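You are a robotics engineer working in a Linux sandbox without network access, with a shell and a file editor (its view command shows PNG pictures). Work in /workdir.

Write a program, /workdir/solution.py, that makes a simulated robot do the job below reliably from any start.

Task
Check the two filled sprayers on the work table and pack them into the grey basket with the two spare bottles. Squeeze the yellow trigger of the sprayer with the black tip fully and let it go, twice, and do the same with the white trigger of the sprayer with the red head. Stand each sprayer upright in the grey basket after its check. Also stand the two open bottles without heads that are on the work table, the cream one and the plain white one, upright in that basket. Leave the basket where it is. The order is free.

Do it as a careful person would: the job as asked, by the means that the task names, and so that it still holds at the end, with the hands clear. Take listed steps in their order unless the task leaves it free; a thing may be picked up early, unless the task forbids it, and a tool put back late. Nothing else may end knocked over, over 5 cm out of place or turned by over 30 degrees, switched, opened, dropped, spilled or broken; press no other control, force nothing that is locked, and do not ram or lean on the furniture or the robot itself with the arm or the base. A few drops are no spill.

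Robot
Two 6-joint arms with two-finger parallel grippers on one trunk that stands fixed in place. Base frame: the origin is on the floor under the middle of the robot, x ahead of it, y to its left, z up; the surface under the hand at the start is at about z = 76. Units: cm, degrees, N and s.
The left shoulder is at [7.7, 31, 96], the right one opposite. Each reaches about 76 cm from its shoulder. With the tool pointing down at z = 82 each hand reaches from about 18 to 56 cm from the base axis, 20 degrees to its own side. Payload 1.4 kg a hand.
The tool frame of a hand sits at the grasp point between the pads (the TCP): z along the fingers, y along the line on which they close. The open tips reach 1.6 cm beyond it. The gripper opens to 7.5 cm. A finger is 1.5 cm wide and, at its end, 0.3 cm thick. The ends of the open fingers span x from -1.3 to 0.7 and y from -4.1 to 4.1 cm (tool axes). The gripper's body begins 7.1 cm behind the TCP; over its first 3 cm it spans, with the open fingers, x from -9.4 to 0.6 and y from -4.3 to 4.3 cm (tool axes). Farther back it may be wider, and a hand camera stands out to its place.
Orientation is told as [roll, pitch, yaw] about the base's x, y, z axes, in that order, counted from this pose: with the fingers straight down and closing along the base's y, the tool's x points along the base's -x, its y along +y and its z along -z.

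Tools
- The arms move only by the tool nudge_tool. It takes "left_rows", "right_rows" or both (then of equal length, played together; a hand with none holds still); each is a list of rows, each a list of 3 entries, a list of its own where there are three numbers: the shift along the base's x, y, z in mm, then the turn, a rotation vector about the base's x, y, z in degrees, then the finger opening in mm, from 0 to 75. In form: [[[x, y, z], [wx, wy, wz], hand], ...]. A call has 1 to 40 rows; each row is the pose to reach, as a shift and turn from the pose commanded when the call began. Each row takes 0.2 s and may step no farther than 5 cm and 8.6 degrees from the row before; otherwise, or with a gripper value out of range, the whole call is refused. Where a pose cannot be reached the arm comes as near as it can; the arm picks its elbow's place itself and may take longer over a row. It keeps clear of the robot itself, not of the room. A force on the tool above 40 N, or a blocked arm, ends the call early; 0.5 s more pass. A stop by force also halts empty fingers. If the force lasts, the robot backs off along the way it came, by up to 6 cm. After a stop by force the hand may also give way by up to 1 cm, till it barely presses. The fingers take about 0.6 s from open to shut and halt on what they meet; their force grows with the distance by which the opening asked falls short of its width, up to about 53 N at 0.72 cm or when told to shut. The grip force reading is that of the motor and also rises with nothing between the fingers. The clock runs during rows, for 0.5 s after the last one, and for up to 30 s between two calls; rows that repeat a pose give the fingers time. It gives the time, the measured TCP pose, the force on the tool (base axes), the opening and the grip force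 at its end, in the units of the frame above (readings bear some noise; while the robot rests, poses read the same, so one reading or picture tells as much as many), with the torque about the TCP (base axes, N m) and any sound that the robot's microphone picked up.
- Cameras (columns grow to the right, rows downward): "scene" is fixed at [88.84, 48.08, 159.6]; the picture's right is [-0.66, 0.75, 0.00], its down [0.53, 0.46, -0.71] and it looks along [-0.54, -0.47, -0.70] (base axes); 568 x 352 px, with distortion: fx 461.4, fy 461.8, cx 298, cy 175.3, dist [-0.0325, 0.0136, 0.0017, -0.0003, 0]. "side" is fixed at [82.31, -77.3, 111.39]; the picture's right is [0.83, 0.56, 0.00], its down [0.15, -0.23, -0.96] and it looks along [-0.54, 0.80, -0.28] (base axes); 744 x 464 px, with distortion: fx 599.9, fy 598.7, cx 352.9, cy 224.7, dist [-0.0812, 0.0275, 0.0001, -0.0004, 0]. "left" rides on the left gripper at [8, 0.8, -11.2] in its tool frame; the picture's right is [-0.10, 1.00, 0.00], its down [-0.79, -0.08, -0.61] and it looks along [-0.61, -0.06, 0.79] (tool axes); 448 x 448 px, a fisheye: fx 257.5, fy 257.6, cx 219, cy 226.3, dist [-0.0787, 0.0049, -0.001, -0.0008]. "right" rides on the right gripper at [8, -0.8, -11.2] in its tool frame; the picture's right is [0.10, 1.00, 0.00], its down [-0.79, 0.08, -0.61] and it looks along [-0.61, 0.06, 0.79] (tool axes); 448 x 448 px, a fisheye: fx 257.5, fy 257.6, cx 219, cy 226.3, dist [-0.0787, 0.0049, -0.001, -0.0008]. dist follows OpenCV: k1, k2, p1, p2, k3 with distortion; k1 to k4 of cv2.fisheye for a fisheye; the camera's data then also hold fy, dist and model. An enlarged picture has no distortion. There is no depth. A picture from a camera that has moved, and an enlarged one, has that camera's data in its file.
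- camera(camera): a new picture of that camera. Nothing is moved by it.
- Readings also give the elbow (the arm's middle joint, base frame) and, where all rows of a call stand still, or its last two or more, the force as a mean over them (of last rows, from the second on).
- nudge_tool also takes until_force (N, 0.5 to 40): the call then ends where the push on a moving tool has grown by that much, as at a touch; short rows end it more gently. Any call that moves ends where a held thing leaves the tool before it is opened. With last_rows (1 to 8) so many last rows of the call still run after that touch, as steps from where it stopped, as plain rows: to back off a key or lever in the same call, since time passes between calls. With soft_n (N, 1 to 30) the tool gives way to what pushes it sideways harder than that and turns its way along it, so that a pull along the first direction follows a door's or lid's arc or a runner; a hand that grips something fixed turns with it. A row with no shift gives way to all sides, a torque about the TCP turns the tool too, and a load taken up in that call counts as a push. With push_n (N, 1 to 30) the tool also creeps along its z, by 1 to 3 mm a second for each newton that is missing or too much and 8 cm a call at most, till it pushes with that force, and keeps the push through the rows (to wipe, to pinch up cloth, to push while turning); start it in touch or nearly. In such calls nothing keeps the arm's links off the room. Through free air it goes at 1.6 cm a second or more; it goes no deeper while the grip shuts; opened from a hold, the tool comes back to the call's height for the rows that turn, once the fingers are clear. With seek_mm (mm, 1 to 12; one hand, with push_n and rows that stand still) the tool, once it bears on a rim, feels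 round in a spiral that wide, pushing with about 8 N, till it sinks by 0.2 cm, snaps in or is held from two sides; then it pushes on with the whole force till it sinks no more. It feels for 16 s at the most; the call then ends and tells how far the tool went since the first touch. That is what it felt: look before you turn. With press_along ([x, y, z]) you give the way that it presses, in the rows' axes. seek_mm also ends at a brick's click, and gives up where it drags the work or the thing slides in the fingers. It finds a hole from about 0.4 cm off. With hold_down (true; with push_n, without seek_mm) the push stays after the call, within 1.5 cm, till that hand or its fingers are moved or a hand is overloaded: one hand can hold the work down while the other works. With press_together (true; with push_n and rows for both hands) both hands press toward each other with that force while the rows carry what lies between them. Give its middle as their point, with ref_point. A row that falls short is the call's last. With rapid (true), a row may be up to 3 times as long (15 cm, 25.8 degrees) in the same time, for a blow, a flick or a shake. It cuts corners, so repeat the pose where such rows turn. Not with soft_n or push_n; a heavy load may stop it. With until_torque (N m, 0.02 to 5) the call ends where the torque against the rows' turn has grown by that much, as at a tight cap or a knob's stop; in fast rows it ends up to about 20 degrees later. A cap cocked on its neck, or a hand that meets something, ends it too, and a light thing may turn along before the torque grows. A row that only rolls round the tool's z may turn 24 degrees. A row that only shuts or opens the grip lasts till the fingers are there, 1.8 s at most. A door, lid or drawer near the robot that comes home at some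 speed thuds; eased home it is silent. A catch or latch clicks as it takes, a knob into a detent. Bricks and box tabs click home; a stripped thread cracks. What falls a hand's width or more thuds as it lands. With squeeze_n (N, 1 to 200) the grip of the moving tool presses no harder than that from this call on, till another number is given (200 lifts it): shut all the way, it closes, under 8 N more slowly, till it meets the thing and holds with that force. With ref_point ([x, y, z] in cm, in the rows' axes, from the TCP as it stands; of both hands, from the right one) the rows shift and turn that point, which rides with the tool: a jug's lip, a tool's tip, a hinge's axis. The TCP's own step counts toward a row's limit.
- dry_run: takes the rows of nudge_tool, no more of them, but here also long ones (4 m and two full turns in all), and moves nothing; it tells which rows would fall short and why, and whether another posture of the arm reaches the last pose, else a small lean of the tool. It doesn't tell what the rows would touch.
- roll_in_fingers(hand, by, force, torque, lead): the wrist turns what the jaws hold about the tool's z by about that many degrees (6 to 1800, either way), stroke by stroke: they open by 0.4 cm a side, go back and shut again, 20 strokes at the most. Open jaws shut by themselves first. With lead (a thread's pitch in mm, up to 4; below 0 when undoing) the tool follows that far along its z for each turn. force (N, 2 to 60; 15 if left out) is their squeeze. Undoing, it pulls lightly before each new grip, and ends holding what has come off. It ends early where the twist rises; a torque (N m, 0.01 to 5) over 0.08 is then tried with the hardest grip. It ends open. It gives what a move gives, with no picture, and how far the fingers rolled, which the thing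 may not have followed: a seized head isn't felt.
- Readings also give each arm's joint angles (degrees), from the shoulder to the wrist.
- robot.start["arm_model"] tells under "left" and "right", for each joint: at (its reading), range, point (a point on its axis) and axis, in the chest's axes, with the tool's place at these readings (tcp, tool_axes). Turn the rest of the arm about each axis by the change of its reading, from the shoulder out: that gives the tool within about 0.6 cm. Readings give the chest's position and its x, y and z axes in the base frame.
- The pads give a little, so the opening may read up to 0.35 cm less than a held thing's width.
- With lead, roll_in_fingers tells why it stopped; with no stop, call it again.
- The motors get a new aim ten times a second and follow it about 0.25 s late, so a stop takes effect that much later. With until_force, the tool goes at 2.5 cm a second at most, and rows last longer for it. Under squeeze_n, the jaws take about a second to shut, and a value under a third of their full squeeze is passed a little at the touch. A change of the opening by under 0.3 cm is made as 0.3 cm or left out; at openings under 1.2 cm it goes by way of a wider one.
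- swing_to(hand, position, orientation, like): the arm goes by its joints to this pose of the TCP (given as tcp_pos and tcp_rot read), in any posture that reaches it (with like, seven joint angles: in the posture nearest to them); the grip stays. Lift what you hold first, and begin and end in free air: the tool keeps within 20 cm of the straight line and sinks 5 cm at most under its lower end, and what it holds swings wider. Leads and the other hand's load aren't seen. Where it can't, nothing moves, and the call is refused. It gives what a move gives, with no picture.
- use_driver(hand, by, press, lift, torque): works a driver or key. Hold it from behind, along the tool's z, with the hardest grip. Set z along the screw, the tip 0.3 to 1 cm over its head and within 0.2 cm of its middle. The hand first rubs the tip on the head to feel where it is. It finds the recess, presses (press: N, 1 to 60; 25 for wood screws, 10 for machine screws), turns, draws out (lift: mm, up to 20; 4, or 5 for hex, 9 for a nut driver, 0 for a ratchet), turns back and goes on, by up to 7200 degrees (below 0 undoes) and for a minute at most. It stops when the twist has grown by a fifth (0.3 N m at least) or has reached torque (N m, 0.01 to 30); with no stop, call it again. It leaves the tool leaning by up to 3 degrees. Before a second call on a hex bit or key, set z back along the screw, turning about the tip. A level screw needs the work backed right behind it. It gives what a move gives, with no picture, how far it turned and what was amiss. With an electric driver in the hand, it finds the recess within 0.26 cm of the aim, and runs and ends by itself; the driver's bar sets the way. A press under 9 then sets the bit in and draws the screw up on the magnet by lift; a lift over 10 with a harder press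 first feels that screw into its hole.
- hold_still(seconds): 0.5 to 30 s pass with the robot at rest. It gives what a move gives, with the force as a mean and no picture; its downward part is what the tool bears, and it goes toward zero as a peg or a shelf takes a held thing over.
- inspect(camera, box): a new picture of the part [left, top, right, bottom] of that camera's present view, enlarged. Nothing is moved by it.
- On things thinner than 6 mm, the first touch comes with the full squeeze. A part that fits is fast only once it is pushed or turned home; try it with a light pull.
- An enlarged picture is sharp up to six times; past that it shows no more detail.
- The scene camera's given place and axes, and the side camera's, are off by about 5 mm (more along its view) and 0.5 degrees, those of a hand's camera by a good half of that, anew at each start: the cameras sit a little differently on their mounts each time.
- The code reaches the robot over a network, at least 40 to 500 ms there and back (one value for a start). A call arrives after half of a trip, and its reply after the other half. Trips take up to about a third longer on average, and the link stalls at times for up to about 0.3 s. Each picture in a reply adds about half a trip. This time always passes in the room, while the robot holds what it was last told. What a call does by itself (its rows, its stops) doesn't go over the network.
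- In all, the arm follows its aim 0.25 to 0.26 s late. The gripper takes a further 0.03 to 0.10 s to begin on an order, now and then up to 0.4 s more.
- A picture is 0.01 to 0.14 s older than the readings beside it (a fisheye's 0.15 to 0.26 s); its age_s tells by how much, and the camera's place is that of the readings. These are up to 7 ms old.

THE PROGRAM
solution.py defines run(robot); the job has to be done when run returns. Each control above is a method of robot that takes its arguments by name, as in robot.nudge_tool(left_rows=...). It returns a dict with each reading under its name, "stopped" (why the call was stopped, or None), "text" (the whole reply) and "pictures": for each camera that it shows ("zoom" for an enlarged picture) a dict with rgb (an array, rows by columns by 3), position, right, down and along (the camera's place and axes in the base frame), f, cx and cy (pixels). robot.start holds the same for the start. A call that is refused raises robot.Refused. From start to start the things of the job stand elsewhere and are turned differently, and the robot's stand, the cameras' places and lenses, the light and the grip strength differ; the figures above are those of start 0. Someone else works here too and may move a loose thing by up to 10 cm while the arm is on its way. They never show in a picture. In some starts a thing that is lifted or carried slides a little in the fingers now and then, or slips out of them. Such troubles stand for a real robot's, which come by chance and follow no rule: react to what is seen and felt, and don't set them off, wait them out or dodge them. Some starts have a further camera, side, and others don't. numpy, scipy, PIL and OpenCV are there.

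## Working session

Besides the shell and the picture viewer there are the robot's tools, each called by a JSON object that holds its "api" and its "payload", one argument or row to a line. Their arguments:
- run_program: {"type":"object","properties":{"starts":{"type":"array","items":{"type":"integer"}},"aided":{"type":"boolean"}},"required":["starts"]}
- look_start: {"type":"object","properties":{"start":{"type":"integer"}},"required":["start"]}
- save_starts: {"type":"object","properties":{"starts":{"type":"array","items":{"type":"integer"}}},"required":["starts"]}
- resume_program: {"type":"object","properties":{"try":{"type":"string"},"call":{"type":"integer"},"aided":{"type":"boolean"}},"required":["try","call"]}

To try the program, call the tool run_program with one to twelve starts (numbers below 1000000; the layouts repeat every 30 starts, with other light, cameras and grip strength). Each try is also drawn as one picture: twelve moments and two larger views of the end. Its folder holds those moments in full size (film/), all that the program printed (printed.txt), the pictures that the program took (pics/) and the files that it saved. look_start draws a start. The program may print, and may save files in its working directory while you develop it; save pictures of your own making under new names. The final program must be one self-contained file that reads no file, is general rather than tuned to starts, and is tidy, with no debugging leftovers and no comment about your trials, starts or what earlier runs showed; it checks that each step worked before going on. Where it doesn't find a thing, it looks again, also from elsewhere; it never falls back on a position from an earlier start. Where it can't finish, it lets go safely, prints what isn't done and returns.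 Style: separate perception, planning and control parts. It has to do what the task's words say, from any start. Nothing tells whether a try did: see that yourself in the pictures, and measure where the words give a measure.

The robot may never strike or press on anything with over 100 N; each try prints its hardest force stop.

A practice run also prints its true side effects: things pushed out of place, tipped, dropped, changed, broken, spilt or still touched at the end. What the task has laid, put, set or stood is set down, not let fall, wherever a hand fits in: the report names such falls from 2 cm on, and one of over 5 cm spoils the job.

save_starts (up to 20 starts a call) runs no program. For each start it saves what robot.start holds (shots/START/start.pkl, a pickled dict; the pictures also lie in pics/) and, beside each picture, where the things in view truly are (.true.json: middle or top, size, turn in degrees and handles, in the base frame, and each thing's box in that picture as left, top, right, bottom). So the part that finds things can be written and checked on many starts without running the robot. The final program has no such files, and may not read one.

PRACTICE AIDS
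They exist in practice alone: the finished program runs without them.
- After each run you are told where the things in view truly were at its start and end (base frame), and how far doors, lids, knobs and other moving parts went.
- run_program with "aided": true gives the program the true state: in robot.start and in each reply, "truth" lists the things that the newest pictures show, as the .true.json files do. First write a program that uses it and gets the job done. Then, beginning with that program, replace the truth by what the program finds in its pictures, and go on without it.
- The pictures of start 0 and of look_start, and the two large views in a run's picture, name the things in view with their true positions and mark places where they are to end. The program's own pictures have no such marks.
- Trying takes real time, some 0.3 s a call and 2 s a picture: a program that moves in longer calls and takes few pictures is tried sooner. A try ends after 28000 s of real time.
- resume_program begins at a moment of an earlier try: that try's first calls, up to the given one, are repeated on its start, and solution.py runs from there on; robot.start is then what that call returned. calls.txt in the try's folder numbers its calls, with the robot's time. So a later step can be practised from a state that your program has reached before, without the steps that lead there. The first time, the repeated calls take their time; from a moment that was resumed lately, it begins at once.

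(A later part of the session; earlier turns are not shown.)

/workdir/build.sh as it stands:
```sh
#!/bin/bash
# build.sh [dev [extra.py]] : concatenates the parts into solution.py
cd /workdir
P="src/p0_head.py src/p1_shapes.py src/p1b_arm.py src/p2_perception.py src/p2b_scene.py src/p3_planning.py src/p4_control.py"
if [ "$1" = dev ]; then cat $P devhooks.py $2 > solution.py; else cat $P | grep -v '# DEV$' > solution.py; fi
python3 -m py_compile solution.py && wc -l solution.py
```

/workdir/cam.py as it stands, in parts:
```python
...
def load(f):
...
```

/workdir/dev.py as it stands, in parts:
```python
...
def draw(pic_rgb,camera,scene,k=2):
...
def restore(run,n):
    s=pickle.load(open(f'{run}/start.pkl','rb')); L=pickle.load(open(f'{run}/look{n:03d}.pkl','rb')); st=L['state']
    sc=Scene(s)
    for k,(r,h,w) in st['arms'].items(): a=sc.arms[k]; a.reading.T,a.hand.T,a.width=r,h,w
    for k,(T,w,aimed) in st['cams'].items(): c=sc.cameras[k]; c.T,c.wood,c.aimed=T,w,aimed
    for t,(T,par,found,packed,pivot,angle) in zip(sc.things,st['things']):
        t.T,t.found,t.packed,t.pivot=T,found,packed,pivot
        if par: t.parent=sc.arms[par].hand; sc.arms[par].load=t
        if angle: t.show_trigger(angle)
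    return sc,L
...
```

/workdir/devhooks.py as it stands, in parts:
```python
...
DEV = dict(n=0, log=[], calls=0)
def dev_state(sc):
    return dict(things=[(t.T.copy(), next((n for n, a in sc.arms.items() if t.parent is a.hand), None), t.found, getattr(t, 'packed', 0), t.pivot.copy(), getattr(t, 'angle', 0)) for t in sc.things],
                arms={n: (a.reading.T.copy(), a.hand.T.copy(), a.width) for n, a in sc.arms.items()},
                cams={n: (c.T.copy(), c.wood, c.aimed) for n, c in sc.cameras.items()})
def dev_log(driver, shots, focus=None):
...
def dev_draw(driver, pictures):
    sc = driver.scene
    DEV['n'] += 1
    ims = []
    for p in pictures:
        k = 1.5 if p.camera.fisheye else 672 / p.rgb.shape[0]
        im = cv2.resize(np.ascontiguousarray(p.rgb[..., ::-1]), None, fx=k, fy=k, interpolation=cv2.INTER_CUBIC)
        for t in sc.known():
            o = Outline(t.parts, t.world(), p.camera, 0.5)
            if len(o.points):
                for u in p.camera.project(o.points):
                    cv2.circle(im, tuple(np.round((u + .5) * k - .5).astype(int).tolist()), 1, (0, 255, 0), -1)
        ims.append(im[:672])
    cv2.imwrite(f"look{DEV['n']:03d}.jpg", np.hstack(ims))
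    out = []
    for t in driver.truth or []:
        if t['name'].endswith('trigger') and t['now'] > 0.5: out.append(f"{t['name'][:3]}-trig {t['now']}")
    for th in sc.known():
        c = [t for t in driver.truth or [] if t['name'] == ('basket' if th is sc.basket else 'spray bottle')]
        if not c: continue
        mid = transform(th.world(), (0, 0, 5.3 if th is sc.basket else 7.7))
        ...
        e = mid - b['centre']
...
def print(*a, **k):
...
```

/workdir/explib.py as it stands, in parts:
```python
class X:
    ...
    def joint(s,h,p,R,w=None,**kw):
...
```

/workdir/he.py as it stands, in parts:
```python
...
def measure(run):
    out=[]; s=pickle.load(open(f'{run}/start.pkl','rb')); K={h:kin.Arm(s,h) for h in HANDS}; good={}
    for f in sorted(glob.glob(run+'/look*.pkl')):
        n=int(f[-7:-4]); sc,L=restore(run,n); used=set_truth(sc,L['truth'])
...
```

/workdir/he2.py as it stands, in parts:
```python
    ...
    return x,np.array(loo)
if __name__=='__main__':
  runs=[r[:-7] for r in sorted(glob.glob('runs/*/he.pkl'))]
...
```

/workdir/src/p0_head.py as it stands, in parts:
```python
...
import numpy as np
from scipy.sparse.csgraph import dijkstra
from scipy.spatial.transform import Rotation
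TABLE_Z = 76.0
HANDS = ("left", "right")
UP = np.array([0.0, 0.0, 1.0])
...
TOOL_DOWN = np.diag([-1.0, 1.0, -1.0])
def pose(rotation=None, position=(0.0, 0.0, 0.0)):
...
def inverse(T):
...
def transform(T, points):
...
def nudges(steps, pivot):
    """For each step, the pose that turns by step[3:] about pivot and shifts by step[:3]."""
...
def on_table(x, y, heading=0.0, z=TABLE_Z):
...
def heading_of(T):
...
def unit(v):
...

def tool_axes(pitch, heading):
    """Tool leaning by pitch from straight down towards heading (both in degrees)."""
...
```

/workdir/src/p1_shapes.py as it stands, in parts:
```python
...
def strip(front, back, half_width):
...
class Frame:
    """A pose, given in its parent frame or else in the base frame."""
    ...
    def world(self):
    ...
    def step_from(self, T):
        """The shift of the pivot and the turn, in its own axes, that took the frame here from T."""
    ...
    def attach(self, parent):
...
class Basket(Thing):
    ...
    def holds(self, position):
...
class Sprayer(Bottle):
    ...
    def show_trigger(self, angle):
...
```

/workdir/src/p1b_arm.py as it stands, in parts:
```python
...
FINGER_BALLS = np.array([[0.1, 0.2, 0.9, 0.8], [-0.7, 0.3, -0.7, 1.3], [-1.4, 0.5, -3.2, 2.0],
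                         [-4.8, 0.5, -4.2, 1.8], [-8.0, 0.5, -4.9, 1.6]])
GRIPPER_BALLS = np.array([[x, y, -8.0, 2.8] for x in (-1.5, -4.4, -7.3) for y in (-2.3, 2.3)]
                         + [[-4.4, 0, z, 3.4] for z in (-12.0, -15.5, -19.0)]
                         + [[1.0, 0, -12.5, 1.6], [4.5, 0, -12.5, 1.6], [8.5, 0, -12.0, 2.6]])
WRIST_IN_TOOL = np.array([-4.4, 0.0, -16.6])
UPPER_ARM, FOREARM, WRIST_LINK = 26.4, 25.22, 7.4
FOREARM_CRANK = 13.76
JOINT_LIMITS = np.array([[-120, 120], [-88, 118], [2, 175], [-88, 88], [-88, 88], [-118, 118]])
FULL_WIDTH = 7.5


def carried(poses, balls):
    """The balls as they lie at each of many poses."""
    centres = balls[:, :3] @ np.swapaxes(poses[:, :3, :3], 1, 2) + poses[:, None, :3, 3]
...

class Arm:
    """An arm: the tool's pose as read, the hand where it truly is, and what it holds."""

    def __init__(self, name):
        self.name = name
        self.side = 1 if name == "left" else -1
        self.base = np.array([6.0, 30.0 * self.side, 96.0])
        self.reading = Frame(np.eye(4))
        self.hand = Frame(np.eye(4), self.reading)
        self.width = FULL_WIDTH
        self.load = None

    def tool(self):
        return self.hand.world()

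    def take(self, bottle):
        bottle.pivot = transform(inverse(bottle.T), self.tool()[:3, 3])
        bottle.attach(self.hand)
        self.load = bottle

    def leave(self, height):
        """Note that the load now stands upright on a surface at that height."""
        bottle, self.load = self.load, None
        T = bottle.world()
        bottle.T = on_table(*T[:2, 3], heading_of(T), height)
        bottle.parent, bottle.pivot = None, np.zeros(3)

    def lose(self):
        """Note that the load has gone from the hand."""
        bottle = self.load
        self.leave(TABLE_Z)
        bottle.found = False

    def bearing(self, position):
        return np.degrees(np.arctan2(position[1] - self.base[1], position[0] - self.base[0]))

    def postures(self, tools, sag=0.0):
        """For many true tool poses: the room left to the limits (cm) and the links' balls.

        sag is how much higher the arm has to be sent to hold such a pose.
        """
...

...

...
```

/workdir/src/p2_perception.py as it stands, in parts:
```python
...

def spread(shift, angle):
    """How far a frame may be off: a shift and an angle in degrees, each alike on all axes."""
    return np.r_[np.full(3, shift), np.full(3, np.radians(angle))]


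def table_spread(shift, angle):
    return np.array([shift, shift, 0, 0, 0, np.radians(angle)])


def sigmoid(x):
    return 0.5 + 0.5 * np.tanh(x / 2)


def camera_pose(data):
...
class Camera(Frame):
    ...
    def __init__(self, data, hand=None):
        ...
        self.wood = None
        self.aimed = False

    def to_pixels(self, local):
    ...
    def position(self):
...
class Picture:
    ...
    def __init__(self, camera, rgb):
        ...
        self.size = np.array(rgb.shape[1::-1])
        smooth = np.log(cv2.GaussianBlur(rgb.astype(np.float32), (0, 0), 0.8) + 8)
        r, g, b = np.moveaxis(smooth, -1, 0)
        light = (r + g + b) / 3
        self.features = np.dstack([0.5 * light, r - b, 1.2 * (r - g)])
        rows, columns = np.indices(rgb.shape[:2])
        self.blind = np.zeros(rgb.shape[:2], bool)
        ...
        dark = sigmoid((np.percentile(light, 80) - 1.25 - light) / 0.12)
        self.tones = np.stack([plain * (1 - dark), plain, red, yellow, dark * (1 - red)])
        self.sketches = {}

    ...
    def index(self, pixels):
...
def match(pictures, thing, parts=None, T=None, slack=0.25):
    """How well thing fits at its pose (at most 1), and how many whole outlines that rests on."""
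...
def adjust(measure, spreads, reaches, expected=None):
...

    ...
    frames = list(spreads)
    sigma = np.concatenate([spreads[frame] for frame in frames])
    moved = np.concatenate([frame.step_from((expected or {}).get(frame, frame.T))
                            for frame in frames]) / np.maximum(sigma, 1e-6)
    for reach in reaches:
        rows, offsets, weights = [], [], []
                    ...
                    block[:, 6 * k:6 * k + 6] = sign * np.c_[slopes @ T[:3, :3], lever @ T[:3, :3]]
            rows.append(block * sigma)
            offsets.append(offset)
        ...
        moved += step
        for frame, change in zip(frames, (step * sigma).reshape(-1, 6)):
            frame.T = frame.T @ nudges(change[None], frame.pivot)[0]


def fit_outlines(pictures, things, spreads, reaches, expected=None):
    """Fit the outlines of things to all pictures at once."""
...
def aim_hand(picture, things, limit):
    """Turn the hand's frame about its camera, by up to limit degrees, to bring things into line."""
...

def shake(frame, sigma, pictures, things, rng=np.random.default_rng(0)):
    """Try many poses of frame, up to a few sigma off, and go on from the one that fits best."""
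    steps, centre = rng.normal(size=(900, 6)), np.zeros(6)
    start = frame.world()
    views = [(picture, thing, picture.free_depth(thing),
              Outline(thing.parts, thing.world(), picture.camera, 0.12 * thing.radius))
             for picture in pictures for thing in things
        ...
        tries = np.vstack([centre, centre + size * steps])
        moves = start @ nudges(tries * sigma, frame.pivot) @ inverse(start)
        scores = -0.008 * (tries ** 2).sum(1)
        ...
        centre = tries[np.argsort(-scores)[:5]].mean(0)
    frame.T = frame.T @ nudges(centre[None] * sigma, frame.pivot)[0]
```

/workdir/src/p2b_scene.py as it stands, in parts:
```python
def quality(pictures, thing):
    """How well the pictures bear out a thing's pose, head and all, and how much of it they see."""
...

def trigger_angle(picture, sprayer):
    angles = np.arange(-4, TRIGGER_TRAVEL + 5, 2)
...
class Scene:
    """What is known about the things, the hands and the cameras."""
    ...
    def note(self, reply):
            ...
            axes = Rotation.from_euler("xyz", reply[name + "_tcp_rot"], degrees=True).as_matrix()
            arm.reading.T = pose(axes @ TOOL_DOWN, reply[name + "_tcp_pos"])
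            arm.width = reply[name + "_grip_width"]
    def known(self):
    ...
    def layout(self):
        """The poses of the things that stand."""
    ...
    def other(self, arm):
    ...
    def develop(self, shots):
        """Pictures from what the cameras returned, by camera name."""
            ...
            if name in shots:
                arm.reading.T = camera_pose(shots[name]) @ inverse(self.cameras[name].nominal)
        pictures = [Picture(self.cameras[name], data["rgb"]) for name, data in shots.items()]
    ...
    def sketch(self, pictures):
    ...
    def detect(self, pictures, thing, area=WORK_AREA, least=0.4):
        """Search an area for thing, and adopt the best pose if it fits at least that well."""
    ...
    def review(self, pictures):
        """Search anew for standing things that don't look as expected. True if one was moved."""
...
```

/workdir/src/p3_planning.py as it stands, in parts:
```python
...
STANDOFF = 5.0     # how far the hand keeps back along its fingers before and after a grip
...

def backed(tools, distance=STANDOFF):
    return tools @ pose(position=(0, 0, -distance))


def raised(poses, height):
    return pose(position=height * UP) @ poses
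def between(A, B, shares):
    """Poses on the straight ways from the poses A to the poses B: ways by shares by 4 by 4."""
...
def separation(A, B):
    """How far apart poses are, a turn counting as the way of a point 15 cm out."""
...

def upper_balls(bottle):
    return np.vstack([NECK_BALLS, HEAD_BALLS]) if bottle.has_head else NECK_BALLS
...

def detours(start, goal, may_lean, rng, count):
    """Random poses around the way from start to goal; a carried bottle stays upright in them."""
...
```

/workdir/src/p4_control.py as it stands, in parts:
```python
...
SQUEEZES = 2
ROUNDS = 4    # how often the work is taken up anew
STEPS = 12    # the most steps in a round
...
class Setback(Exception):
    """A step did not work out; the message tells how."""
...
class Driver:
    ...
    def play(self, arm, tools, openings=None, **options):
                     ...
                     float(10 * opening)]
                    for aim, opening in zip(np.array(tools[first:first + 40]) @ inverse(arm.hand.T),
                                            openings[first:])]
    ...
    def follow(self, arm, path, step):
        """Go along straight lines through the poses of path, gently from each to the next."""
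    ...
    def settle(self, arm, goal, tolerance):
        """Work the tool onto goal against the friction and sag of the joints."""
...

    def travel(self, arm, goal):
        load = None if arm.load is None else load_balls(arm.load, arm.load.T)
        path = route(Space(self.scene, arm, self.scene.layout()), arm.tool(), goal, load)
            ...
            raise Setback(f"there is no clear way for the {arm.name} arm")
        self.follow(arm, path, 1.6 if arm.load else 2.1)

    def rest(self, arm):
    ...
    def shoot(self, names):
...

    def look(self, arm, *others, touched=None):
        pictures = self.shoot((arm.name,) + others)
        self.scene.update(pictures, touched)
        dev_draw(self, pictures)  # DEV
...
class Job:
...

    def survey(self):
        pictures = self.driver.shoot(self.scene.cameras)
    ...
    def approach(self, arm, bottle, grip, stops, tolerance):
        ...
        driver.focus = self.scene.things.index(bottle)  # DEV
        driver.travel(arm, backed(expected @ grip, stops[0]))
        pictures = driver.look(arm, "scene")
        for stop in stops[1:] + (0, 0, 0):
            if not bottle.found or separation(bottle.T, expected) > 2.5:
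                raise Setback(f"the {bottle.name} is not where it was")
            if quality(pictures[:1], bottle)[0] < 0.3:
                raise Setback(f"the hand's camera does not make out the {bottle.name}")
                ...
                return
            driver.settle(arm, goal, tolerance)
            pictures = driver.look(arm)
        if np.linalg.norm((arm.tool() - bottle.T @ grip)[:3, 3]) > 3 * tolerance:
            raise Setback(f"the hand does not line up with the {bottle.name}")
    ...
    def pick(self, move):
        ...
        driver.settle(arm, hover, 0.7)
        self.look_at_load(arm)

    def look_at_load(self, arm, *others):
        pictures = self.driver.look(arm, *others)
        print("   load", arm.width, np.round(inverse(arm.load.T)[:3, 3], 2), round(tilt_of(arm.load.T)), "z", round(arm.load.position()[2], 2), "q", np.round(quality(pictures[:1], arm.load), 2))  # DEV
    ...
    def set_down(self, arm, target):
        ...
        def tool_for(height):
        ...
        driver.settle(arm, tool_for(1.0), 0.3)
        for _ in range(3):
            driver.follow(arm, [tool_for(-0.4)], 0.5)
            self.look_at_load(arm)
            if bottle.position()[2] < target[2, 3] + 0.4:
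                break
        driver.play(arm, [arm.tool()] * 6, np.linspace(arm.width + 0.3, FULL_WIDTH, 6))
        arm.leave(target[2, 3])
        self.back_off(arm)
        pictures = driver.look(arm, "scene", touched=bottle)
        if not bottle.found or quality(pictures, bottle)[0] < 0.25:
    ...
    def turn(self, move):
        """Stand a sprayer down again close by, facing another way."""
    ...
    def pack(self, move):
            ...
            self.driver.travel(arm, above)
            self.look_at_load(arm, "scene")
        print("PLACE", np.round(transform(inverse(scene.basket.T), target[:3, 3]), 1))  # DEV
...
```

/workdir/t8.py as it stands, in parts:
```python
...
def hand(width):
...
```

```bash
cd /workdir && python3 - <<'E'
p='src/p1b_arm.py'; s=open(p).read()
a=s.index('class Arm:')
s=s[:a]+'''class Arm:
    """An arm: the tool's pose as read, the hand where it truly is, and what it holds.

    The hand's error is put down to offsets of the joints and of the arm's base,
    which are learnt from what the hand's camera sees.
    """

    def __init__(self, name):
        self.name = name
        self.side = 1 if name == "left" else -1
        self.base = np.array([6.0, 30.0 * self.side, 96.0])
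        self.reading = Frame(np.eye(4))
        self.hand = Frame(np.eye(4), self.reading)
        self.width = FULL_WIDTH
        self.load = None
        self.sightings = []
        self.offsets, self.covariance = np.zeros(12), np.eye(12)
        self.remainder = np.zeros(6)

    def tool(self):
        return self.hand.world()

    def move_to(self, reading):
        self.reading.T, self.hand.T = reading, self.errors(reading[None])[0]

    def readings_for(self, tools):
        return tools @ inverse(self.errors(tools @ inverse(self.hand.T)))

    def effects(self, readings):
        """The hand's shift and turn (tool axes) for each offset of its usual size."""
        _, points, axes = self.skeleton(readings)
        R = readings[:, :3, :3]
        joints = np.dstack([np.cross(axes, readings[:, None, :3, 3] - points) @ R, axes @ R])
        base = np.hstack([np.dstack([R, 0 * R]),
                          np.dstack([np.cross(np.eye(3), readings[:, None, :3, 3] - self.base) @ R, R])])
        return np.hstack([joints, base]) * USUAL_OFFSETS[:, None]

    def errors(self, readings):
        steps = self.offsets @ self.effects(readings)
        if self.sightings:
            nearness = np.exp(-(separation(readings, self.sightings[-1][0]) / 25) ** 2)
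            steps += nearness[:, None] * self.remainder
        return nudges(steps, np.zeros(3))

    def doubt(self):
        """How far the hand may be from where it is thought to be."""
        effects = self.effects(self.reading.T[None])[0]
        return np.linalg.cholesky(effects.T @ self.covariance @ effects + (1.5 * HAND_PLAY) ** 2)

    def learn(self):
        """Take the hand's present error as seen."""
        self.sightings = [seen for seen in self.sightings if separation(seen[0], self.reading.T) > 8]
        self.sightings.append((self.reading.T, self.hand.step_from(np.eye(4))))
        readings, errors = map(np.array, zip(*self.sightings))
        effects = self.effects(readings)
        weighted = np.hstack(effects @ inverse(HAND_PLAY))
        self.covariance = inverse(weighted @ weighted.T + np.eye(12))
        self.offsets = self.covariance @ weighted @ (errors @ inverse(HAND_PLAY)).ravel()
        self.remainder = errors[-1] - self.offsets @ effects[-1]

    def take(self, bottle):
        bottle.pivot = transform(inverse(bottle.T), self.tool()[:3, 3])
        bottle.attach(self.hand)
        self.load = bottle

    def leave(self, height):
        """Note that the load now stands upright on a surface at that height."""
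        bottle, self.load = self.load, None
        T = bottle.world()
        bottle.T = on_table(*T[:2, 3], heading_of(T), height)
        bottle.parent, bottle.pivot = None, np.zeros(3)

    def lose(self):
        """Note that the load has gone from the hand."""
        bottle = self.load
        self.leave(TABLE_Z)
        bottle.found = False

    def bearing(self, position):
        return np.degrees(np.arctan2(position[1] - self.base[1], position[0] - self.base[0]))

    def skeleton(self, readings):
        """For many poses: the room left to the limits (cm), and a point and axis for each joint."""
        x, y, z = np.moveaxis(readings[:, :3, :3], 2, 0)
        wrist = readings[:, :3, :3] @ WRIST_IN_TOOL + readings[:, :3, 3]
        out = unit((wrist - self.base) * [1, 1, 0])
        across = np.cross(UP, out)
        pitch = np.arctan2((z * out).sum(1), -z[:, 2])
        link = np.sin(pitch)[:, None] * out - np.cos(pitch)[:, None] * UP
        shoulder, knuckle = self.base + 2.0 * out, wrist - WRIST_LINK * link
        span = np.linalg.norm(knuckle - shoulder, axis=1)
        bend = np.arccos(np.clip((span ** 2 - UPPER_ARM ** 2 - FOREARM ** 2)
                                 / (2 * UPPER_ARM * FOREARM), -1, 1))
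        lean = (np.arctan2(((knuckle - shoulder) * out).sum(1), (knuckle - shoulder)[:, 2])
                - np.arctan2(FOREARM * np.sin(bend), UPPER_ARM + FOREARM * np.cos(bend)))
        joints = np.degrees([np.arctan2(out[:, 1], out[:, 0]), lean, bend,
                             np.pi - pitch - lean - bend, np.arcsin((z * across).sum(1)),
                             np.arctan2(-(x * across).sum(1), (y * across).sum(1))]).T
        joints += [0, 0, FOREARM_CRANK, -FOREARM_CRANK, 0, 0]
        play = np.minimum(joints - JOINT_LIMITS[:, 0], JOINT_LIMITS[:, 1] - joints).min(1)
        elbow = shoulder + UPPER_ARM * (np.sin(lean)[:, None] * out + np.cos(lean)[:, None] * UP)
        return (np.minimum(play / 3, UPPER_ARM + FOREARM - span),
                np.stack([shoulder - 2.0 * out, shoulder, elbow, knuckle, wrist, wrist], 1),
                np.stack([0 * out + UP, across, across, across, np.cross(link, across), z], 1))

    def postures(self, tools, sag=0.0):
        """For many true tool poses: the room left to the limits and the links' balls.

        sag is how much higher the arm has to be sent to hold such a pose.
        """
        room, points, axes = self.skeleton(raised(self.readings_for(tools), sag))
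        _, shoulder, elbow, knuckle, wrist, _ = np.moveaxis(points - sag * UP, 1, 0)
        centres = ([shoulder + (elbow - shoulder) * k / 4 for k in range(4)]
                   + [elbow + (knuckle - elbow) * k / 4 for k in range(5)] + [wrist + 4.0 * axes[:, 4]])
        return room, np.dstack([np.stack(centres, 1), np.full((len(tools), len(centres)), 4.2)])

    def gripper_balls(self, tools, width):
        finger = FINGER_BALLS + [0, width / 2, 0, 0]
        return carried(tools, np.vstack([finger, finger * [1, -1, 1, 1], GRIPPER_BALLS]))

    def balls(self):
        tool = self.tool()[None]
        return np.vstack([self.postures(tool)[1][0], self.gripper_balls(tool, self.width)[0]])
'''
s=s.replace("FULL_WIDTH = 7.5\n","""FULL_WIDTH = 7.5
# The usual error of each joint, then of the place and the turn of the arm's base.
USUAL_OFFSETS = np.r_[np.radians([0.4, 0.5, 0.4, 2.6, 1.8, 2.1]), [0.8] * 3, np.radians([0.4] * 3)]
HAND_PLAY = spread(0.2, 0.5)
""")
open(p,'w').write(s)

p='src/p3_planning.py'; s=open(p).read()
a=s.index('def backed('); b=s.index('def upper_balls')
geo=s[a:b]; s=s[:a]+'''def backed(tools, distance=STANDOFF):
    return tools @ pose(position=(0, 0, -distance))


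'''+s[b:]
geo=geo[geo.index('def raised'):]
open(p,'w').write(s)
p='src/p0_head.py'; s=open(p).read()
s=s.replace("def tool_axes(",geo+'''def spread(shift, angle):
    """How far a frame may be off, as a map from six numbers of unit size to a shift and a turn."""
    return np.diag(np.r_[np.full(3, shift), np.radians(np.full(3, angle))])


def table_spread(shift, angle):
    return spread((shift, shift, 0), (0, 0, angle))


def tool_axes(''')
open(p,'w').write(s)

p='src/p2_perception.py'; s=open(p).read()
a=s.index('def spread('); b=s.index('def sigmoid'); s=s[:a]+s[b:]
s=s.replace('''        smooth = np.log(cv2.GaussianBlur(rgb.astype(np.float32), (0, 0), 0.8) + 8)
        r, g, b = np.moveaxis(smooth, -1, 0)
        light = (r + g + b) / 3
        self.features = np.dstack([0.5 * light, r - b, 1.2 * (r - g)])
''','''        smooth = np.moveaxis(cv2.GaussianBlur(rgb.astype(np.float32), (0, 0), 0.8), -1, 0)
        r, g, b = np.log(smooth + 8)
        light = (r + g + b) / 3
        self.features = np.dstack([0.5 * light, r - b, 1.2 * (r - g)])
        r, g, b = np.log(smooth + 3)
''')
s=s.replace('''    sigma = np.concatenate([spreads[frame] for frame in frames])
    moved = np.concatenate([frame.step_from((expected or {}).get(frame, frame.T))
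                            for frame in frames]) / np.maximum(sigma, 1e-6)
''','''    sigma = block_diag(*spreads.values())
    moved = np.linalg.pinv(sigma) @ np.concatenate(
        [frame.step_from((expected or {}).get(frame, frame.T)) for frame in frames])
''')
s=s.replace("rows.append(block * sigma)","rows.append(block @ sigma)").replace("(step * sigma).reshape(-1, 6)","(sigma @ step).reshape(-1, 6)")
s=s.replace("nudges(tries * sigma, frame.pivot)","nudges(tries @ sigma.T, frame.pivot)").replace("nudges(centre[None] * sigma, frame.pivot)","nudges(centre[None] @ sigma.T, frame.pivot)")
s=s.replace("\n\n\n\n\ndef shake","\n\n\ndef shake")
s=s.replace("        self.aimed = False\n","")
open(p,'w').write(s)
p='src/p0_head.py'; s=open(p).read()
s=s.replace("from scipy.sparse","from scipy.linalg import block_diag\nfrom scipy.sparse")
open(p,'w').write(s)

p='src/p2b_scene.py'; s=open(p).read()
s=s.replace('''def trigger_angle(''','''def agreement(picture, things):
    """How well a picture bears out all the things in it; 0 if it shows too little of them."""
    fits, seen = np.array([match([picture], thing) for thing in things]).reshape(-1, 2).T
    return fits @ seen / max(seen.sum(), 0.6)


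def trigger_angle(''').replace("; 0 if it shows too little of them","")
s=s.replace('''            arm.reading.T = pose(axes @ TOOL_DOWN, reply[name + "_tcp_pos"])''','''            arm.move_to(pose(axes @ TOOL_DOWN, reply[name + "_tcp_pos"]))''')
s=s.replace('''                arm.reading.T = camera_pose(shots[name]) @ inverse(self.cameras[name].nominal)''','''                arm.move_to(camera_pose(shots[name]) @ inverse(self.cameras[name].nominal))''')
a=s.index('    def survey(')
s=s[:a]+'''    def hand_views(self, pictures):
        return [(arm, picture) for arm in self.arms.values() for picture in pictures
                if picture.camera.hand is arm.hand]

    def learn(self, pictures):
        for arm, picture in self.hand_views(pictures):
            print(f"   agree {arm.name[0]} {agreement(picture, self.layout()):.2f} step", np.round(arm.hand.step_from(arm.errors(arm.reading.T[None])[0]) * [1, 1, 1, 57, 57, 57], 1))  # DEV
            if agreement(picture, self.layout()) > 0.4:
                arm.learn()
            arm.move_to(arm.reading.T)

    def survey(self, pictures):
        """Find what is missing, and bring all cameras into line with each other."""
        fixed = [picture for picture in pictures if picture.camera.hand is None]
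        self.review(fixed)
        expected = {camera: camera.nominal for camera in self.cameras.values() if camera.hand is None}
        expected.update({arm.hand: arm.hand.T for arm in self.arms.values()})
        for views in (fixed, pictures):
            for thing in self.things:
                if not thing.found:
                    self.detect(views, thing)
            for arm, picture in self.hand_views(pictures):
                if self.known() and agreement(picture, self.known()) < 0.45:
                    aim_hand(picture, self.known(), 9)
            self.align(pictures, (12, 8, 5, 3), expected)
            self.review(pictures)
        self.align(pictures, (5, 3, 2, 2), expected)
        self.learn(pictures)

    def align(self, pictures, reaches, expected):
        spreads = {thing: table_spread(1.0, 8) for thing in self.layout()}
        spreads.update({picture.camera: spread(0.4, 0.4) for picture in pictures
                        if picture.camera.hand is None})
        spreads.update({arm.hand: arm.doubt() for arm, _ in self.hand_views(pictures)})
        self.sketch(pictures)
        fit_outlines(pictures, self.known(), spreads, reaches, expected)
        self.sketch(pictures)

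    def refine(self, pictures, touched):
        """Fit the hands, what they hold and the standing things to new pictures."""
        loose = {arm.load: spread((0.5, 0.15, 0.7), (2, 5, 3)) for arm in self.arms.values() if arm.load}
        for arm, _ in self.hand_views(pictures):
            arm.move_to(arm.reading.T)
            loose[arm.hand] = arm.doubt()
        expected = {frame: frame.T for frame in loose}
        for frame, sigma in loose.items():
            shake(frame, sigma, pictures, self.known())
            self.sketch(pictures)
        standing = {thing: table_spread(0.7 if thing is touched else 0.15, 3 if thing.has_head else 0.5)
                    for thing in self.layout()}
        fit_outlines(pictures, self.known(), {**standing, **loose}, (9, 6, 4, 3, 3), expected)
        self.sketch(pictures)

    def update(self, pictures, touched=None):
        """Take in new pictures; things may have been moved since the last ones."""
        self.review([picture for picture in pictures if picture.camera.hand is None])
        self.refine(pictures, touched)
        if self.review(pictures):
            self.refine(pictures, touched)
        self.learn(pictures)
'''
open(p,'w').write(s)

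p='src/p4_control.py'; s=open(p).read()
s=s.replace("np.array(tools[first:first + 40]) @ inverse(arm.hand.T),","arm.readings_for(np.array(tools[first:first + 40])),")
open(p,'w').write(s)

p='devhooks.py'; s=open(p).read()
s=s.replace("(a.reading.T.copy(), a.hand.T.copy(), a.width)","(a.reading.T.copy(), a.hand.T.copy(), a.width, list(a.sightings), a.offsets, a.covariance, a.remainder)").replace("c.wood, c.aimed)","c.wood, 0)")
open(p,'w').write(s)
p='dev.py'; s=open(p).read()
s=s.replace("for k,(r,h,w) in st['arms'].items(): a=sc.arms[k]; a.reading.T,a.hand.T,a.width=r,h,w","""for k,(r,h,w,*m) in st['arms'].items():
        a=sc.arms[k]; a.reading.T,a.hand.T,a.width=r,h,w
        if m: a.sightings,a.offsets,a.covariance,a.remainder=m""")
open(p,'w').write(s)
E
cat t2.py; cat > replay.py <<'E'
# replays the looks of a run through the present perception (readings from the pictures)
from dev import *
import builtins
def replay(run,upto=999,verbose=False,save=()):
    global print
    s=pickle.load(open(f'{run}/start.pkl','rb')); sc=Scene(s); out=[]
    for f in sorted(glob.glob(run+'/look*.pkl'))[:upto]:
        n=int(f[-7:-4]); L=pickle.load(open(f,'rb')); st=L['state']
        for k,(r,h,w,*m) in st['arms'].items(): sc.arms[k].move_to(r); sc.arms[k].width=w
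        for t,(T,par,found,packed,pivot,angle) in zip(sc.things,st['things']):
            if par and t.parent is None: a=sc.arms[par]; t.T=a.tool()@T; a.take(t)
            if not par and t.parent is not None: next(a for a in sc.arms.values() if a.load is t).leave(T[2,3])
            if t.has_head: t.show_trigger(angle)
        lines=[]; print=lambda *a,**k: lines.append(' '.join(map(str,a)))
        pics=sc.develop(L['shots'])
        (sc.survey if 'left' in L['shots'] and 'right' in L['shots'] else sc.update)(pics)
        foc=L['focus']; q=quality(pics[:1],sc.things[foc]) if foc else (0,0)
        builtins.print(n,*[l.strip() for l in lines if 'agree' in l or ('detect' in l and verbose)],f'q {q[0]:.2f}',errors(sc,L['truth']) if len(pics)>2 else '')
        if n in save: cv2.imwrite(f'v/r{n}.png',draw(pics[0].rgb,pics[0].camera,sc,1.5))
    return sc
if __name__=='__main__':
    import dev
    src=open('dev.py').read()
    exec(src)
    replay(sys.argv[1])
E
(OMP_NUM_THREADS=1 python3 replay.py runs/012_start6 > /tmp/a.txt & OMP_NUM_THREADS=1 python3 replay.py runs/012_start1 > /tmp/b.txt; wait); cat /tmp/a.txt;  cat /tmp/b.txt | awk 'NR<3||NR%3==0||NR>39'
```

```text
from dev import *
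from tab import truth
import io,contextlib
for i in range(int(sys.argv[1]),int(sys.argv[2])):
    s=pickle.load(open(f'shots/{i}/start.pkl','rb'))
    for names in (['scene'],):
        sc=Scene(s); P=sc.develop({k:s['pictures'][k] for k in names})
        f=io.StringIO()
        with contextlib.redirect_stdout(f):
            for t in sc.things: sc.detect(P,t)
        print(i,errors(sc,truth(i)),'  ',' '.join('/'.join(l.split()[-2:]) for l in f.getvalue().splitlines()))
1 agree l 0.74 step [-0.2  0.2 -0.5 -2.1 -2.9 -1.2] agree r 0.77 step [ 0.7  0.6  1.  -1.8  4.6 -1.3] q 0.00 ? | 0.1,0.3,-0° | 0.1,0.1,2° | 0.0,0.0 | -0.0,0.4
2 agree l 0.83 step [ 0.4 -0.2 -0.2 -0.3  0.2 -0.2] q 0.89 
3 agree l 0.76 step [ 0.1 -0.2 -0.   0.  -0.1 -0. ] q 0.81 
4 agree l 0.28 step [ 0.  -0.1  0.  -0.1  0.1  0.1] q 0.89 
5 agree l 0.82 step [ 0.2  0.2  0.1 -0.6  0.4  0.1] q 0.68 
6 agree l 0.68 step [ 0.2 -0.2 -0.3 -0.3 -0.2  0.3] q 0.69 
7 agree l 0.73 step [ 0.1 -0.1  0.3  0.3 -0.3 -0.1] q 0.73 
8 agree r 0.78 step [-0.  -0.4 -0.4  0.7 -0.5  0.4] q 0.90 
9 agree r 0.78 step [ 0.  -0.   0.  -0.2  0.2  0.1] q 0.77 
10 agree r 0.73 step [ 0.2  0.1  0.1  0.1 -0.3 -0.4] q 0.70 
11 agree r 0.88 step [-0.   0.  -0.1 -0.2  0.2  0. ] q 0.74 
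12 agree r 0.88 step [-0.1 -0.  -0.  -0.2  0.1 -0.2] q 0.73 
13 agree r 0.83 step [-0.2 -0.   0.1 -0.   0.   0.2] q 0.81 
14 agree l 0.81 step [ 0.  -0.2 -0.1  0.4  0.1 -0.3] q 0.77 
15 agree l 0.87 step [ 0.1 -0.1 -0.1  0.   0.1 -0. ] q 0.86 
16 agree l 0.00 step [ 0. -0.  0.  0. -0.  0.] q 0.67 
17 agree l 0.00 step [-0. -0.  0. -0.  0.  0.] q 0.63 
18 agree l 0.00 step [ 0.  0. -0. -0. -0.  0.] q 0.64 
19 agree l 0.82 step [-0.1  0.1  0.1 -0.  -0.2 -0.1] q 0.78 
20 agree l 0.56 step [ 0.  -0.  -0.1 -0.  -0.5  0. ] q 0.84 
21 agree l 0.48 step [ 0.  -0.   0.1 -0.  -0.1  0. ] q 0.61 
22 agree l 0.47 step [-0.   0.   0.   0.   0.1 -0. ] q 0.52 
23 agree l 0.45 step [ 0.1 -0.1  0.  -0.1  0.3 -0.6] q 0.44 
24 agree l 0.47 step [-0.   0.4 -0.1  0.5 -0.2  0.6] q 0.57 
25 agree l 0.42 step [ 0.  -0.   0.1  0.1  0.3 -0.5] q 0.42 
26 agree l 0.45 step [-0.   0.4 -0.1  0.1 -0.4  0.6] q 0.53 
27 agree r 0.74 step [ 1.2 -1.5 -0.1  0.8  2.1 -1. ] q 0.66 
28 agree l 0.71 step [-0.1 -0.1  0.  -0.2 -0.1 -0.1] agree r 0.72 step [-0.1  0.1  0.1 -0.6 -0.3  0.1] q 0.72 ? | 0.1,0.5,-1° | 0.1,0.3,2° | -0.1,0.3 | -0.1,0.5
29 agree r 0.79 step [-0.2  0.4 -0.2 -0.1 -0.3 -0.1] q 0.97 
30 agree l 0.72 step [-0.  -0.  -0.  -0.1 -0.  -0. ] agree r 0.74 step [-0.1 -0.1  0.1 -0.4 -0.   0.4] q 0.98 ? | 0.1,0.5,-1° | 0.1,0.3,2° | -0.0,0.3 | -0.0,0.6
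31 agree r 0.48 step [-0.  -0.1 -0.2  0.2 -0.1  0.5] q 0.43 
32 agree l 0.72 step [-0.  -0.1  0.  -0.  -0.  -0. ] agree r 0.72 step [-0.1  0.  -0.  -0.5  0.1 -0.2] q 0.86 ? | 0.1,0.5,-0° | 0.1,0.2,2° | -0.0,0.2 | -0.0,0.5
33 agree r 0.53 step [ 0.2  0.2 -0.1  0.5 -0.1 -0. ] q 0.58 
1 agree l 0.75 step [ 0.6 -0.4  0.5  0.2  2.2 -0.2] agree r 0.83 step [ 0.5 -0.3  0.5 -0.2  1.7  1. ] q 0.00 -0.0,-0.3,-0° | 0.0,-0.2,-1° | -0.1,-0.4,-0° | -0.3,-0.4 | -0.0,-0.2
2 agree l 0.82 step [ 0.  -0.2 -0.3 -0.   0.2  0.1] q 0.83 
3 agree l 0.82 step [-0.1  0.   0.  -0.   0.  -0. ] q 0.81 
6 agree l 0.70 step [ 0.  -0.2 -0.2 -0.  -0.8 -0.1] q 0.71 
9 agree r 0.63 step [ 0.  -0.  -0.  -0.3  0.1 -0. ] q 0.69 
12 agree r 0.55 step [ 0.  -0.2  0.  -0.6  0.4  0.2] q 0.60 
15 agree l 0.66 step [ 0.1  0.6 -0.2 -0.1  0.6  0.1] q 0.60 
18 agree l 0.82 step [ 0.2 -0.2  0.1  0.3  0.3  0.2] q 0.72 
21 agree l 0.53 step [-0.1 -0.4  0.1 -0.1 -0.8  0.3] q 0.78 
24 agree l 0.71 step [-0.1 -0.1 -0.   0.2 -0.1  0. ] agree r 0.81 step [0.  0.1 0.  0.5 0.3 0.2] q 0.71 ? | -0.0,-0.3,-0° | -0.2,-0.6,-0° | -0.2,-0.3 | -0.0,-0.3
27 agree l 0.44 step [-0.1  0.1  0.1 -0.1  0.2 -0. ] q 0.47 
30 agree l 0.49 step [ 0.1 -0.3  0.  -0.2 -0.3  0.2] q 0.68 
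33 agree l 0.71 step [-0.1 -0.  -0.   0.2 -0.2  0. ] agree r 0.81 step [ 0.  0. -0.  0. -0.  0.] q 0.70 ? | -0.1,-0.4,-0° | -0.2,-0.6,-1° | -0.2,-0.3 | -0.1,-0.3
36 agree l 0.45 step [-0.1  0.   0.   0.1  0.2  0.1] q 0.48 
39 agree l 0.39 step [ 0.  -0.  -0.  -0.2 -0.2  0.1] q 0.15 
40 agree l 0.41 step [ 0.   0.2  0.   0.3 -0.1  0.1] q 0.39 
41 agree r 0.65 step [ 0.3 -0.3  0.2 -0.2  0.8  0.7] q 0.69 
42 agree r 0.53 step [-0.   0.1 -0.  -0.   0.2  0.1] q 0.46 
43 agree r 0.00 step [-0. -0. -0.  0.  0. -0.] q 0.51 
44 agree r 0.08 step [ 0.3  0.3  0.  -0.3  0.4  0.7] q 0.46 
45 agree r 0.54 step [ 0.   0.3 -0.1 -0.3  0.6  0.5] q 0.44 
46 agree r 0.64 step [-0.   0.1  0.   0.7 -0.6 -0.2] q 0.68 
47 agree r 0.86 step [-0.   0.2 -0.1 -0.1 -0.1 -0.1] q 0.99 
48 agree r 0.77 step [-0.  -0.  -0.  -0.1 -0.2 -0.2] q 0.90 
49 agree r 0.63 step [ 0.1  0.1  0.2 -0.1  0.3  0.3] q 0.91 
50 agree r 0.75 step [ 0.1 -0.2 -0.4  0.7  0.  -0.3] q 0.64 
51 agree r 0.71 step [-0.2 -0.   0.  -0.2  0.2 -0.1] q 0.66 
52 agree r 0.66 step [ 0.4  0.1  0.1  0.2 -1.1  0.1] q 0.56 
```

```bash
cd /workdir && python3 - <<'E'
p='src/p2_perception.py'; s=open(p).read()
s=s.replace('''        self.tones = np.stack([plain * (1 - dark), plain, red, yellow, dark * (1 - red)])
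''','''        in_shade = 0.65 * dark if camera.fisheye else 0.0
        self.tones = np.stack([plain * (1 - dark), *np.maximum([plain, red, yellow], in_shade),
                               dark * (1 - red)])
''')
open(p,'w').write(s)

p='src/p4_control.py'; s=open(p).read()
s=s.replace('''    def travel(self, arm, goal):
        load''','''    def travel(self, arm, goal, short=0.0):
        """Go to goal by a clear way, or as far along it as leaves the distance short to go."""
        load''')
s=s.replace('''        self.follow(arm, path, 1.6 if arm.load else 2.1)
''','''        path = cut_short([arm.tool(), *path], short)
        if path:
            self.follow(arm, path, 1.6 if arm.load else 2.1)
''')
s=s.replace('''    def look(self, arm, *others, touched=None):
        pictures = self.shoot((arm.name,) + others)
''','''    def look(self, arm, around=False, touched=None):
        """Update the scene from the hand's camera and, if around, from the fixed ones too."""
        fixed = [name for name in self.scene.cameras if name not in HANDS]
        pictures = self.shoot([arm.name] + (fixed if around else []))
''')
s=s.replace('''        driver.travel(arm, backed(expected @ grip, stops[0]))
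        pictures = driver.look(arm, "scene")
        for stop in stops[1:] + (0, 0, 0):
            if not bottle.found or separation(bottle.T, expected) > 2.5:
                raise Setback(f"the {bottle.name} is not where it was")
''','''
        def look(around):
            pictures = driver.look(arm, around)
            if not bottle.found or separation(bottle.T, expected) > 2.5:
                raise Setback(f"the {bottle.name} is not where it was")
            return pictures

        for short in (12.0, 0.0):
            driver.travel(arm, backed(bottle.T @ grip, stops[0]), short)
            pictures = look(True)
        for stop in stops[1:] + (0, 0, 0):
''')
s=s.replace('''            driver.settle(arm, goal, tolerance)
            pictures = driver.look(arm)
''','''            driver.settle(arm, goal, tolerance)
            pictures = look(False)
''')
s=s.replace('''    def look_at_load(self, arm, *others):
        pictures = self.driver.look(arm, *others)''','''    def look_at_load(self, arm):
        pictures = self.driver.look(arm, True)''').replace('self.look_at_load(arm, "scene")','self.look_at_load(arm)').replace('driver.look(arm, "scene", touched=bottle)','driver.look(arm, True, bottle)')
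s=s.replace('''        for _ in range(3):
            driver.follow(arm, [tool_for(-0.4)], 0.5)
            self.look_at_load(arm)
            if bottle.position()[2] < target[2, 3] + 0.4:
                break
''','''        for _ in range(6):
            height = bottle.position()[2] - target[2, 3]
            driver.follow(arm, [tool_for(min(height, 0.4) - 0.8)], 0.5)
            print("   lower", round(height, 2), "->", round(bottle.position()[2] - target[2, 3], 2), np.round(arm.sag, 1))  # DEV
            if height < 0.5 and bottle.position()[2] - target[2, 3] > height - 0.2:
                break
        self.look_at_load(arm)
        if bottle.position()[2] > target[2, 3] + 1.2:
            raise Setback(f"the {bottle.name} does not come down")
''')
s=s.replace("ROUNDS = 4 ","ROUNDS = 6 ")
open(p,'w').write(s)
p='src/p3_planning.py'; s=open(p).read()
s=s.replace('''def detours(''','''def cut_short(path, distance):
    """The poses of path after its first, without the given distance at its end."""
    path = list(path)
    while len(path) > 1:
        length = separation(path[-2], path[-1])
        if length > distance:
            return path[1:-1] + [between(path[-1][None], path[-2][None], np.array([distance / length]))[0, 0]]
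        distance -= length
        path.pop()
    return []


def detours(''')
open(p,'w').write(s)
p='devhooks.py'; s=open(p).read()
s=s.replace("np.hstack(ims))","np.hstack(ims), [1, 80])")
open(p,'w').write(s)
E
./build.sh dev; (OMP_NUM_THREADS=1 python3 t2.py 0 40 > /tmp/a.txt & OMP_NUM_THREADS=1 python3 replay.py runs/012_start1 > /tmp/b.txt; wait); cut -c1-150 /tmp/a.txt | awk '{print $1, $(NF-4),$(NF-3),$(NF-2),$(NF-1),$NF, (/MISSING/?"MISSING":"")}' | paste - - ; sed -n '23p;27p;28p;32p;37,40p' /tmp/b.txt; df -h /workdir | tail -1
```

```text
1815 solution.py
0 0.79/1.0 0.65/0.94 0.84/1.0 0.87/0.79 0.99/0.56 	1 0.71/1.0 0.81/1.0 0.76/1.0 0.95/1.0 0.98/0.85 
2 0.41/0.88 0.78/1.0 0.73/0.74 0.82/1.0 0.94/0.75 	3 0.78/1.0 0.78/1.0 0.82/1.0 0.89/1.0 0.95/0.79 
4 0.8/0.95 0.7/0.85 0.74/1.0 0.96/1.0 0.92/1.0 	5 0.58/1.0 0.64/0.61 0.81/1.0 0.98/0.67 0.76/0.57 
6 0.93/1.0 0.84/1.0 0.69/0.86 0.98/1.0 0.91/1.0 	7 0.85/0.48 0.83/1.0 0.79/1.0 0.97/0.8 0.69/1.0 
8 0.63/0.79 0.79/0.98 0.63/0.82 0.93/1.0 0.92/1.0 	9 0.62/0.87 0.77/1.0 0.74/0.76 0.9/1.0 0.9/0.8 
10 0.64/1.0 0.67/0.79 0.89/1.0 0.64/1.0 0.97/0.68 	11 0.93/1.0 0.88/0.76 0.78/1.0 0.96/1.0 0.95/0.79 
12 0.72/1.0 0.53/0.73 0.83/1.0 0.98/0.74 0.65/0.73 	13 0.66/1.0 0.49/0.75 0.8/1.0 0.56/1.0 0.97/0.61 
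14 0.76/1.0 0.77/1.0 0.64/1.0 0.96/1.0 0.93/1.0 	15 0.66/1.0 0.72/1.0 0.75/0.81 0.85/1.0 0.95/0.76 
16 0.81/1.0 0.77/1.0 0.61/0.78 0.95/1.0 0.93/1.0 	17 0.58/0.9 0.77/0.91 0.8/1.0 0.8/0.77 0.97/0.56 
18 0.68/1.0 0.81/1.0 0.72/0.76 0.95/0.77 0.99/0.73 	19 0.81/1.0 0.79/1.0 0.81/0.55 0.97/1.0 0.89/1.0 
20 0.78/1.0 0.71/1.0 0.79/1.0 0.89/1.0 0.92/0.83 	21 0.68/1.0 0.75/1.0 0.84/1.0 0.79/0.81 0.97/0.66 
22 0.65/0.9 0.81/0.82 0.81/1.0 0.82/0.88 0.99/0.62 	23 0.69/1.0 0.82/0.96 0.79/1.0 0.83/1.0 0.96/0.58 
24 0.62/1.0 0.77/0.71 0.81/1.0 0.88/0.97 0.99/0.62 	25 0.79/0.52 0.8/1.0 0.74/0.94 0.96/1.0 0.26/0.56 MISSING
26 0.78/1.0 0.83/1.0 0.72/0.86 0.99/1.0 0.93/1.0 	27 0.61/0.97 0.82/1.0 0.79/0.88 0.9/1.0 0.99/0.78 
28 0.3/0.77 0.79/1.0 0.7/0.87 0.91/1.0 0.95/0.69 MISSING	29 0.84/1.0 0.84/0.97 0.68/1.0 0.99/1.0 0.94/1.0 
30 0.66/1.0 0.63/0.85 0.8/1.0 0.93/0.63 0.65/0.66 	31 0.83/0.88 0.88/1.0 0.71/1.0 0.99/1.0 0.9/1.0 
32 0.66/0.78 0.84/1.0 0.65/0.99 0.98/1.0 0.76/1.0 	33 0.79/1.0 0.77/1.0 0.88/0.76 0.88/1.0 0.95/0.84 
34 0.81/1.0 0.8/1.0 0.69/0.85 0.96/1.0 0.93/1.0 	35 0.69/1.0 0.78/1.0 0.8/0.55 0.98/1.0 0.94/1.0 
36 0.8/1.0 0.83/1.0 0.85/0.75 0.99/1.0 0.93/1.0 	37 0.79/1.0 0.83/1.0 0.9/0.68 0.99/1.0 0.93/1.0 
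38 0.72/0.87 0.76/0.98 0.71/1.0 0.98/1.0 0.9/1.0 	39 0.76/0.86 0.85/1.0 0.71/0.93 0.99/1.0 0.95/1.0 
23 agree l 0.51 step [-0.  -0.  -0.   0.1  0.3  0. ] q 0.61 
27 agree l 0.50 step [-0.1  0.1  0.1 -0.1  0.2 -0. ] q 0.60 
28 agree l 0.48 step [ 0.   0.  -0.   0.1  0.1  0. ] q 0.52 
32 agree l 0.51 step [-0.1  0.1  0.  -0.1  0.2 -0. ] q 0.60 
37 agree l 0.48 step [ 0.  -0.2 -0.  -0.1 -0.3  0.2] q 0.52 
38 agree l 0.48 step [-0.1  0.3  0.   0.4  0.3 -0.1] q 0.58 
39 agree l 0.48 step [ 0.  -0.  -0.  -0.2 -0.2  0.1] q 0.49 
40 agree l 0.48 step [-0.   0.2  0.   0.4  0.1  0. ] q 0.55 
/dev/vda        252G  2.0G   80G   3% /
```

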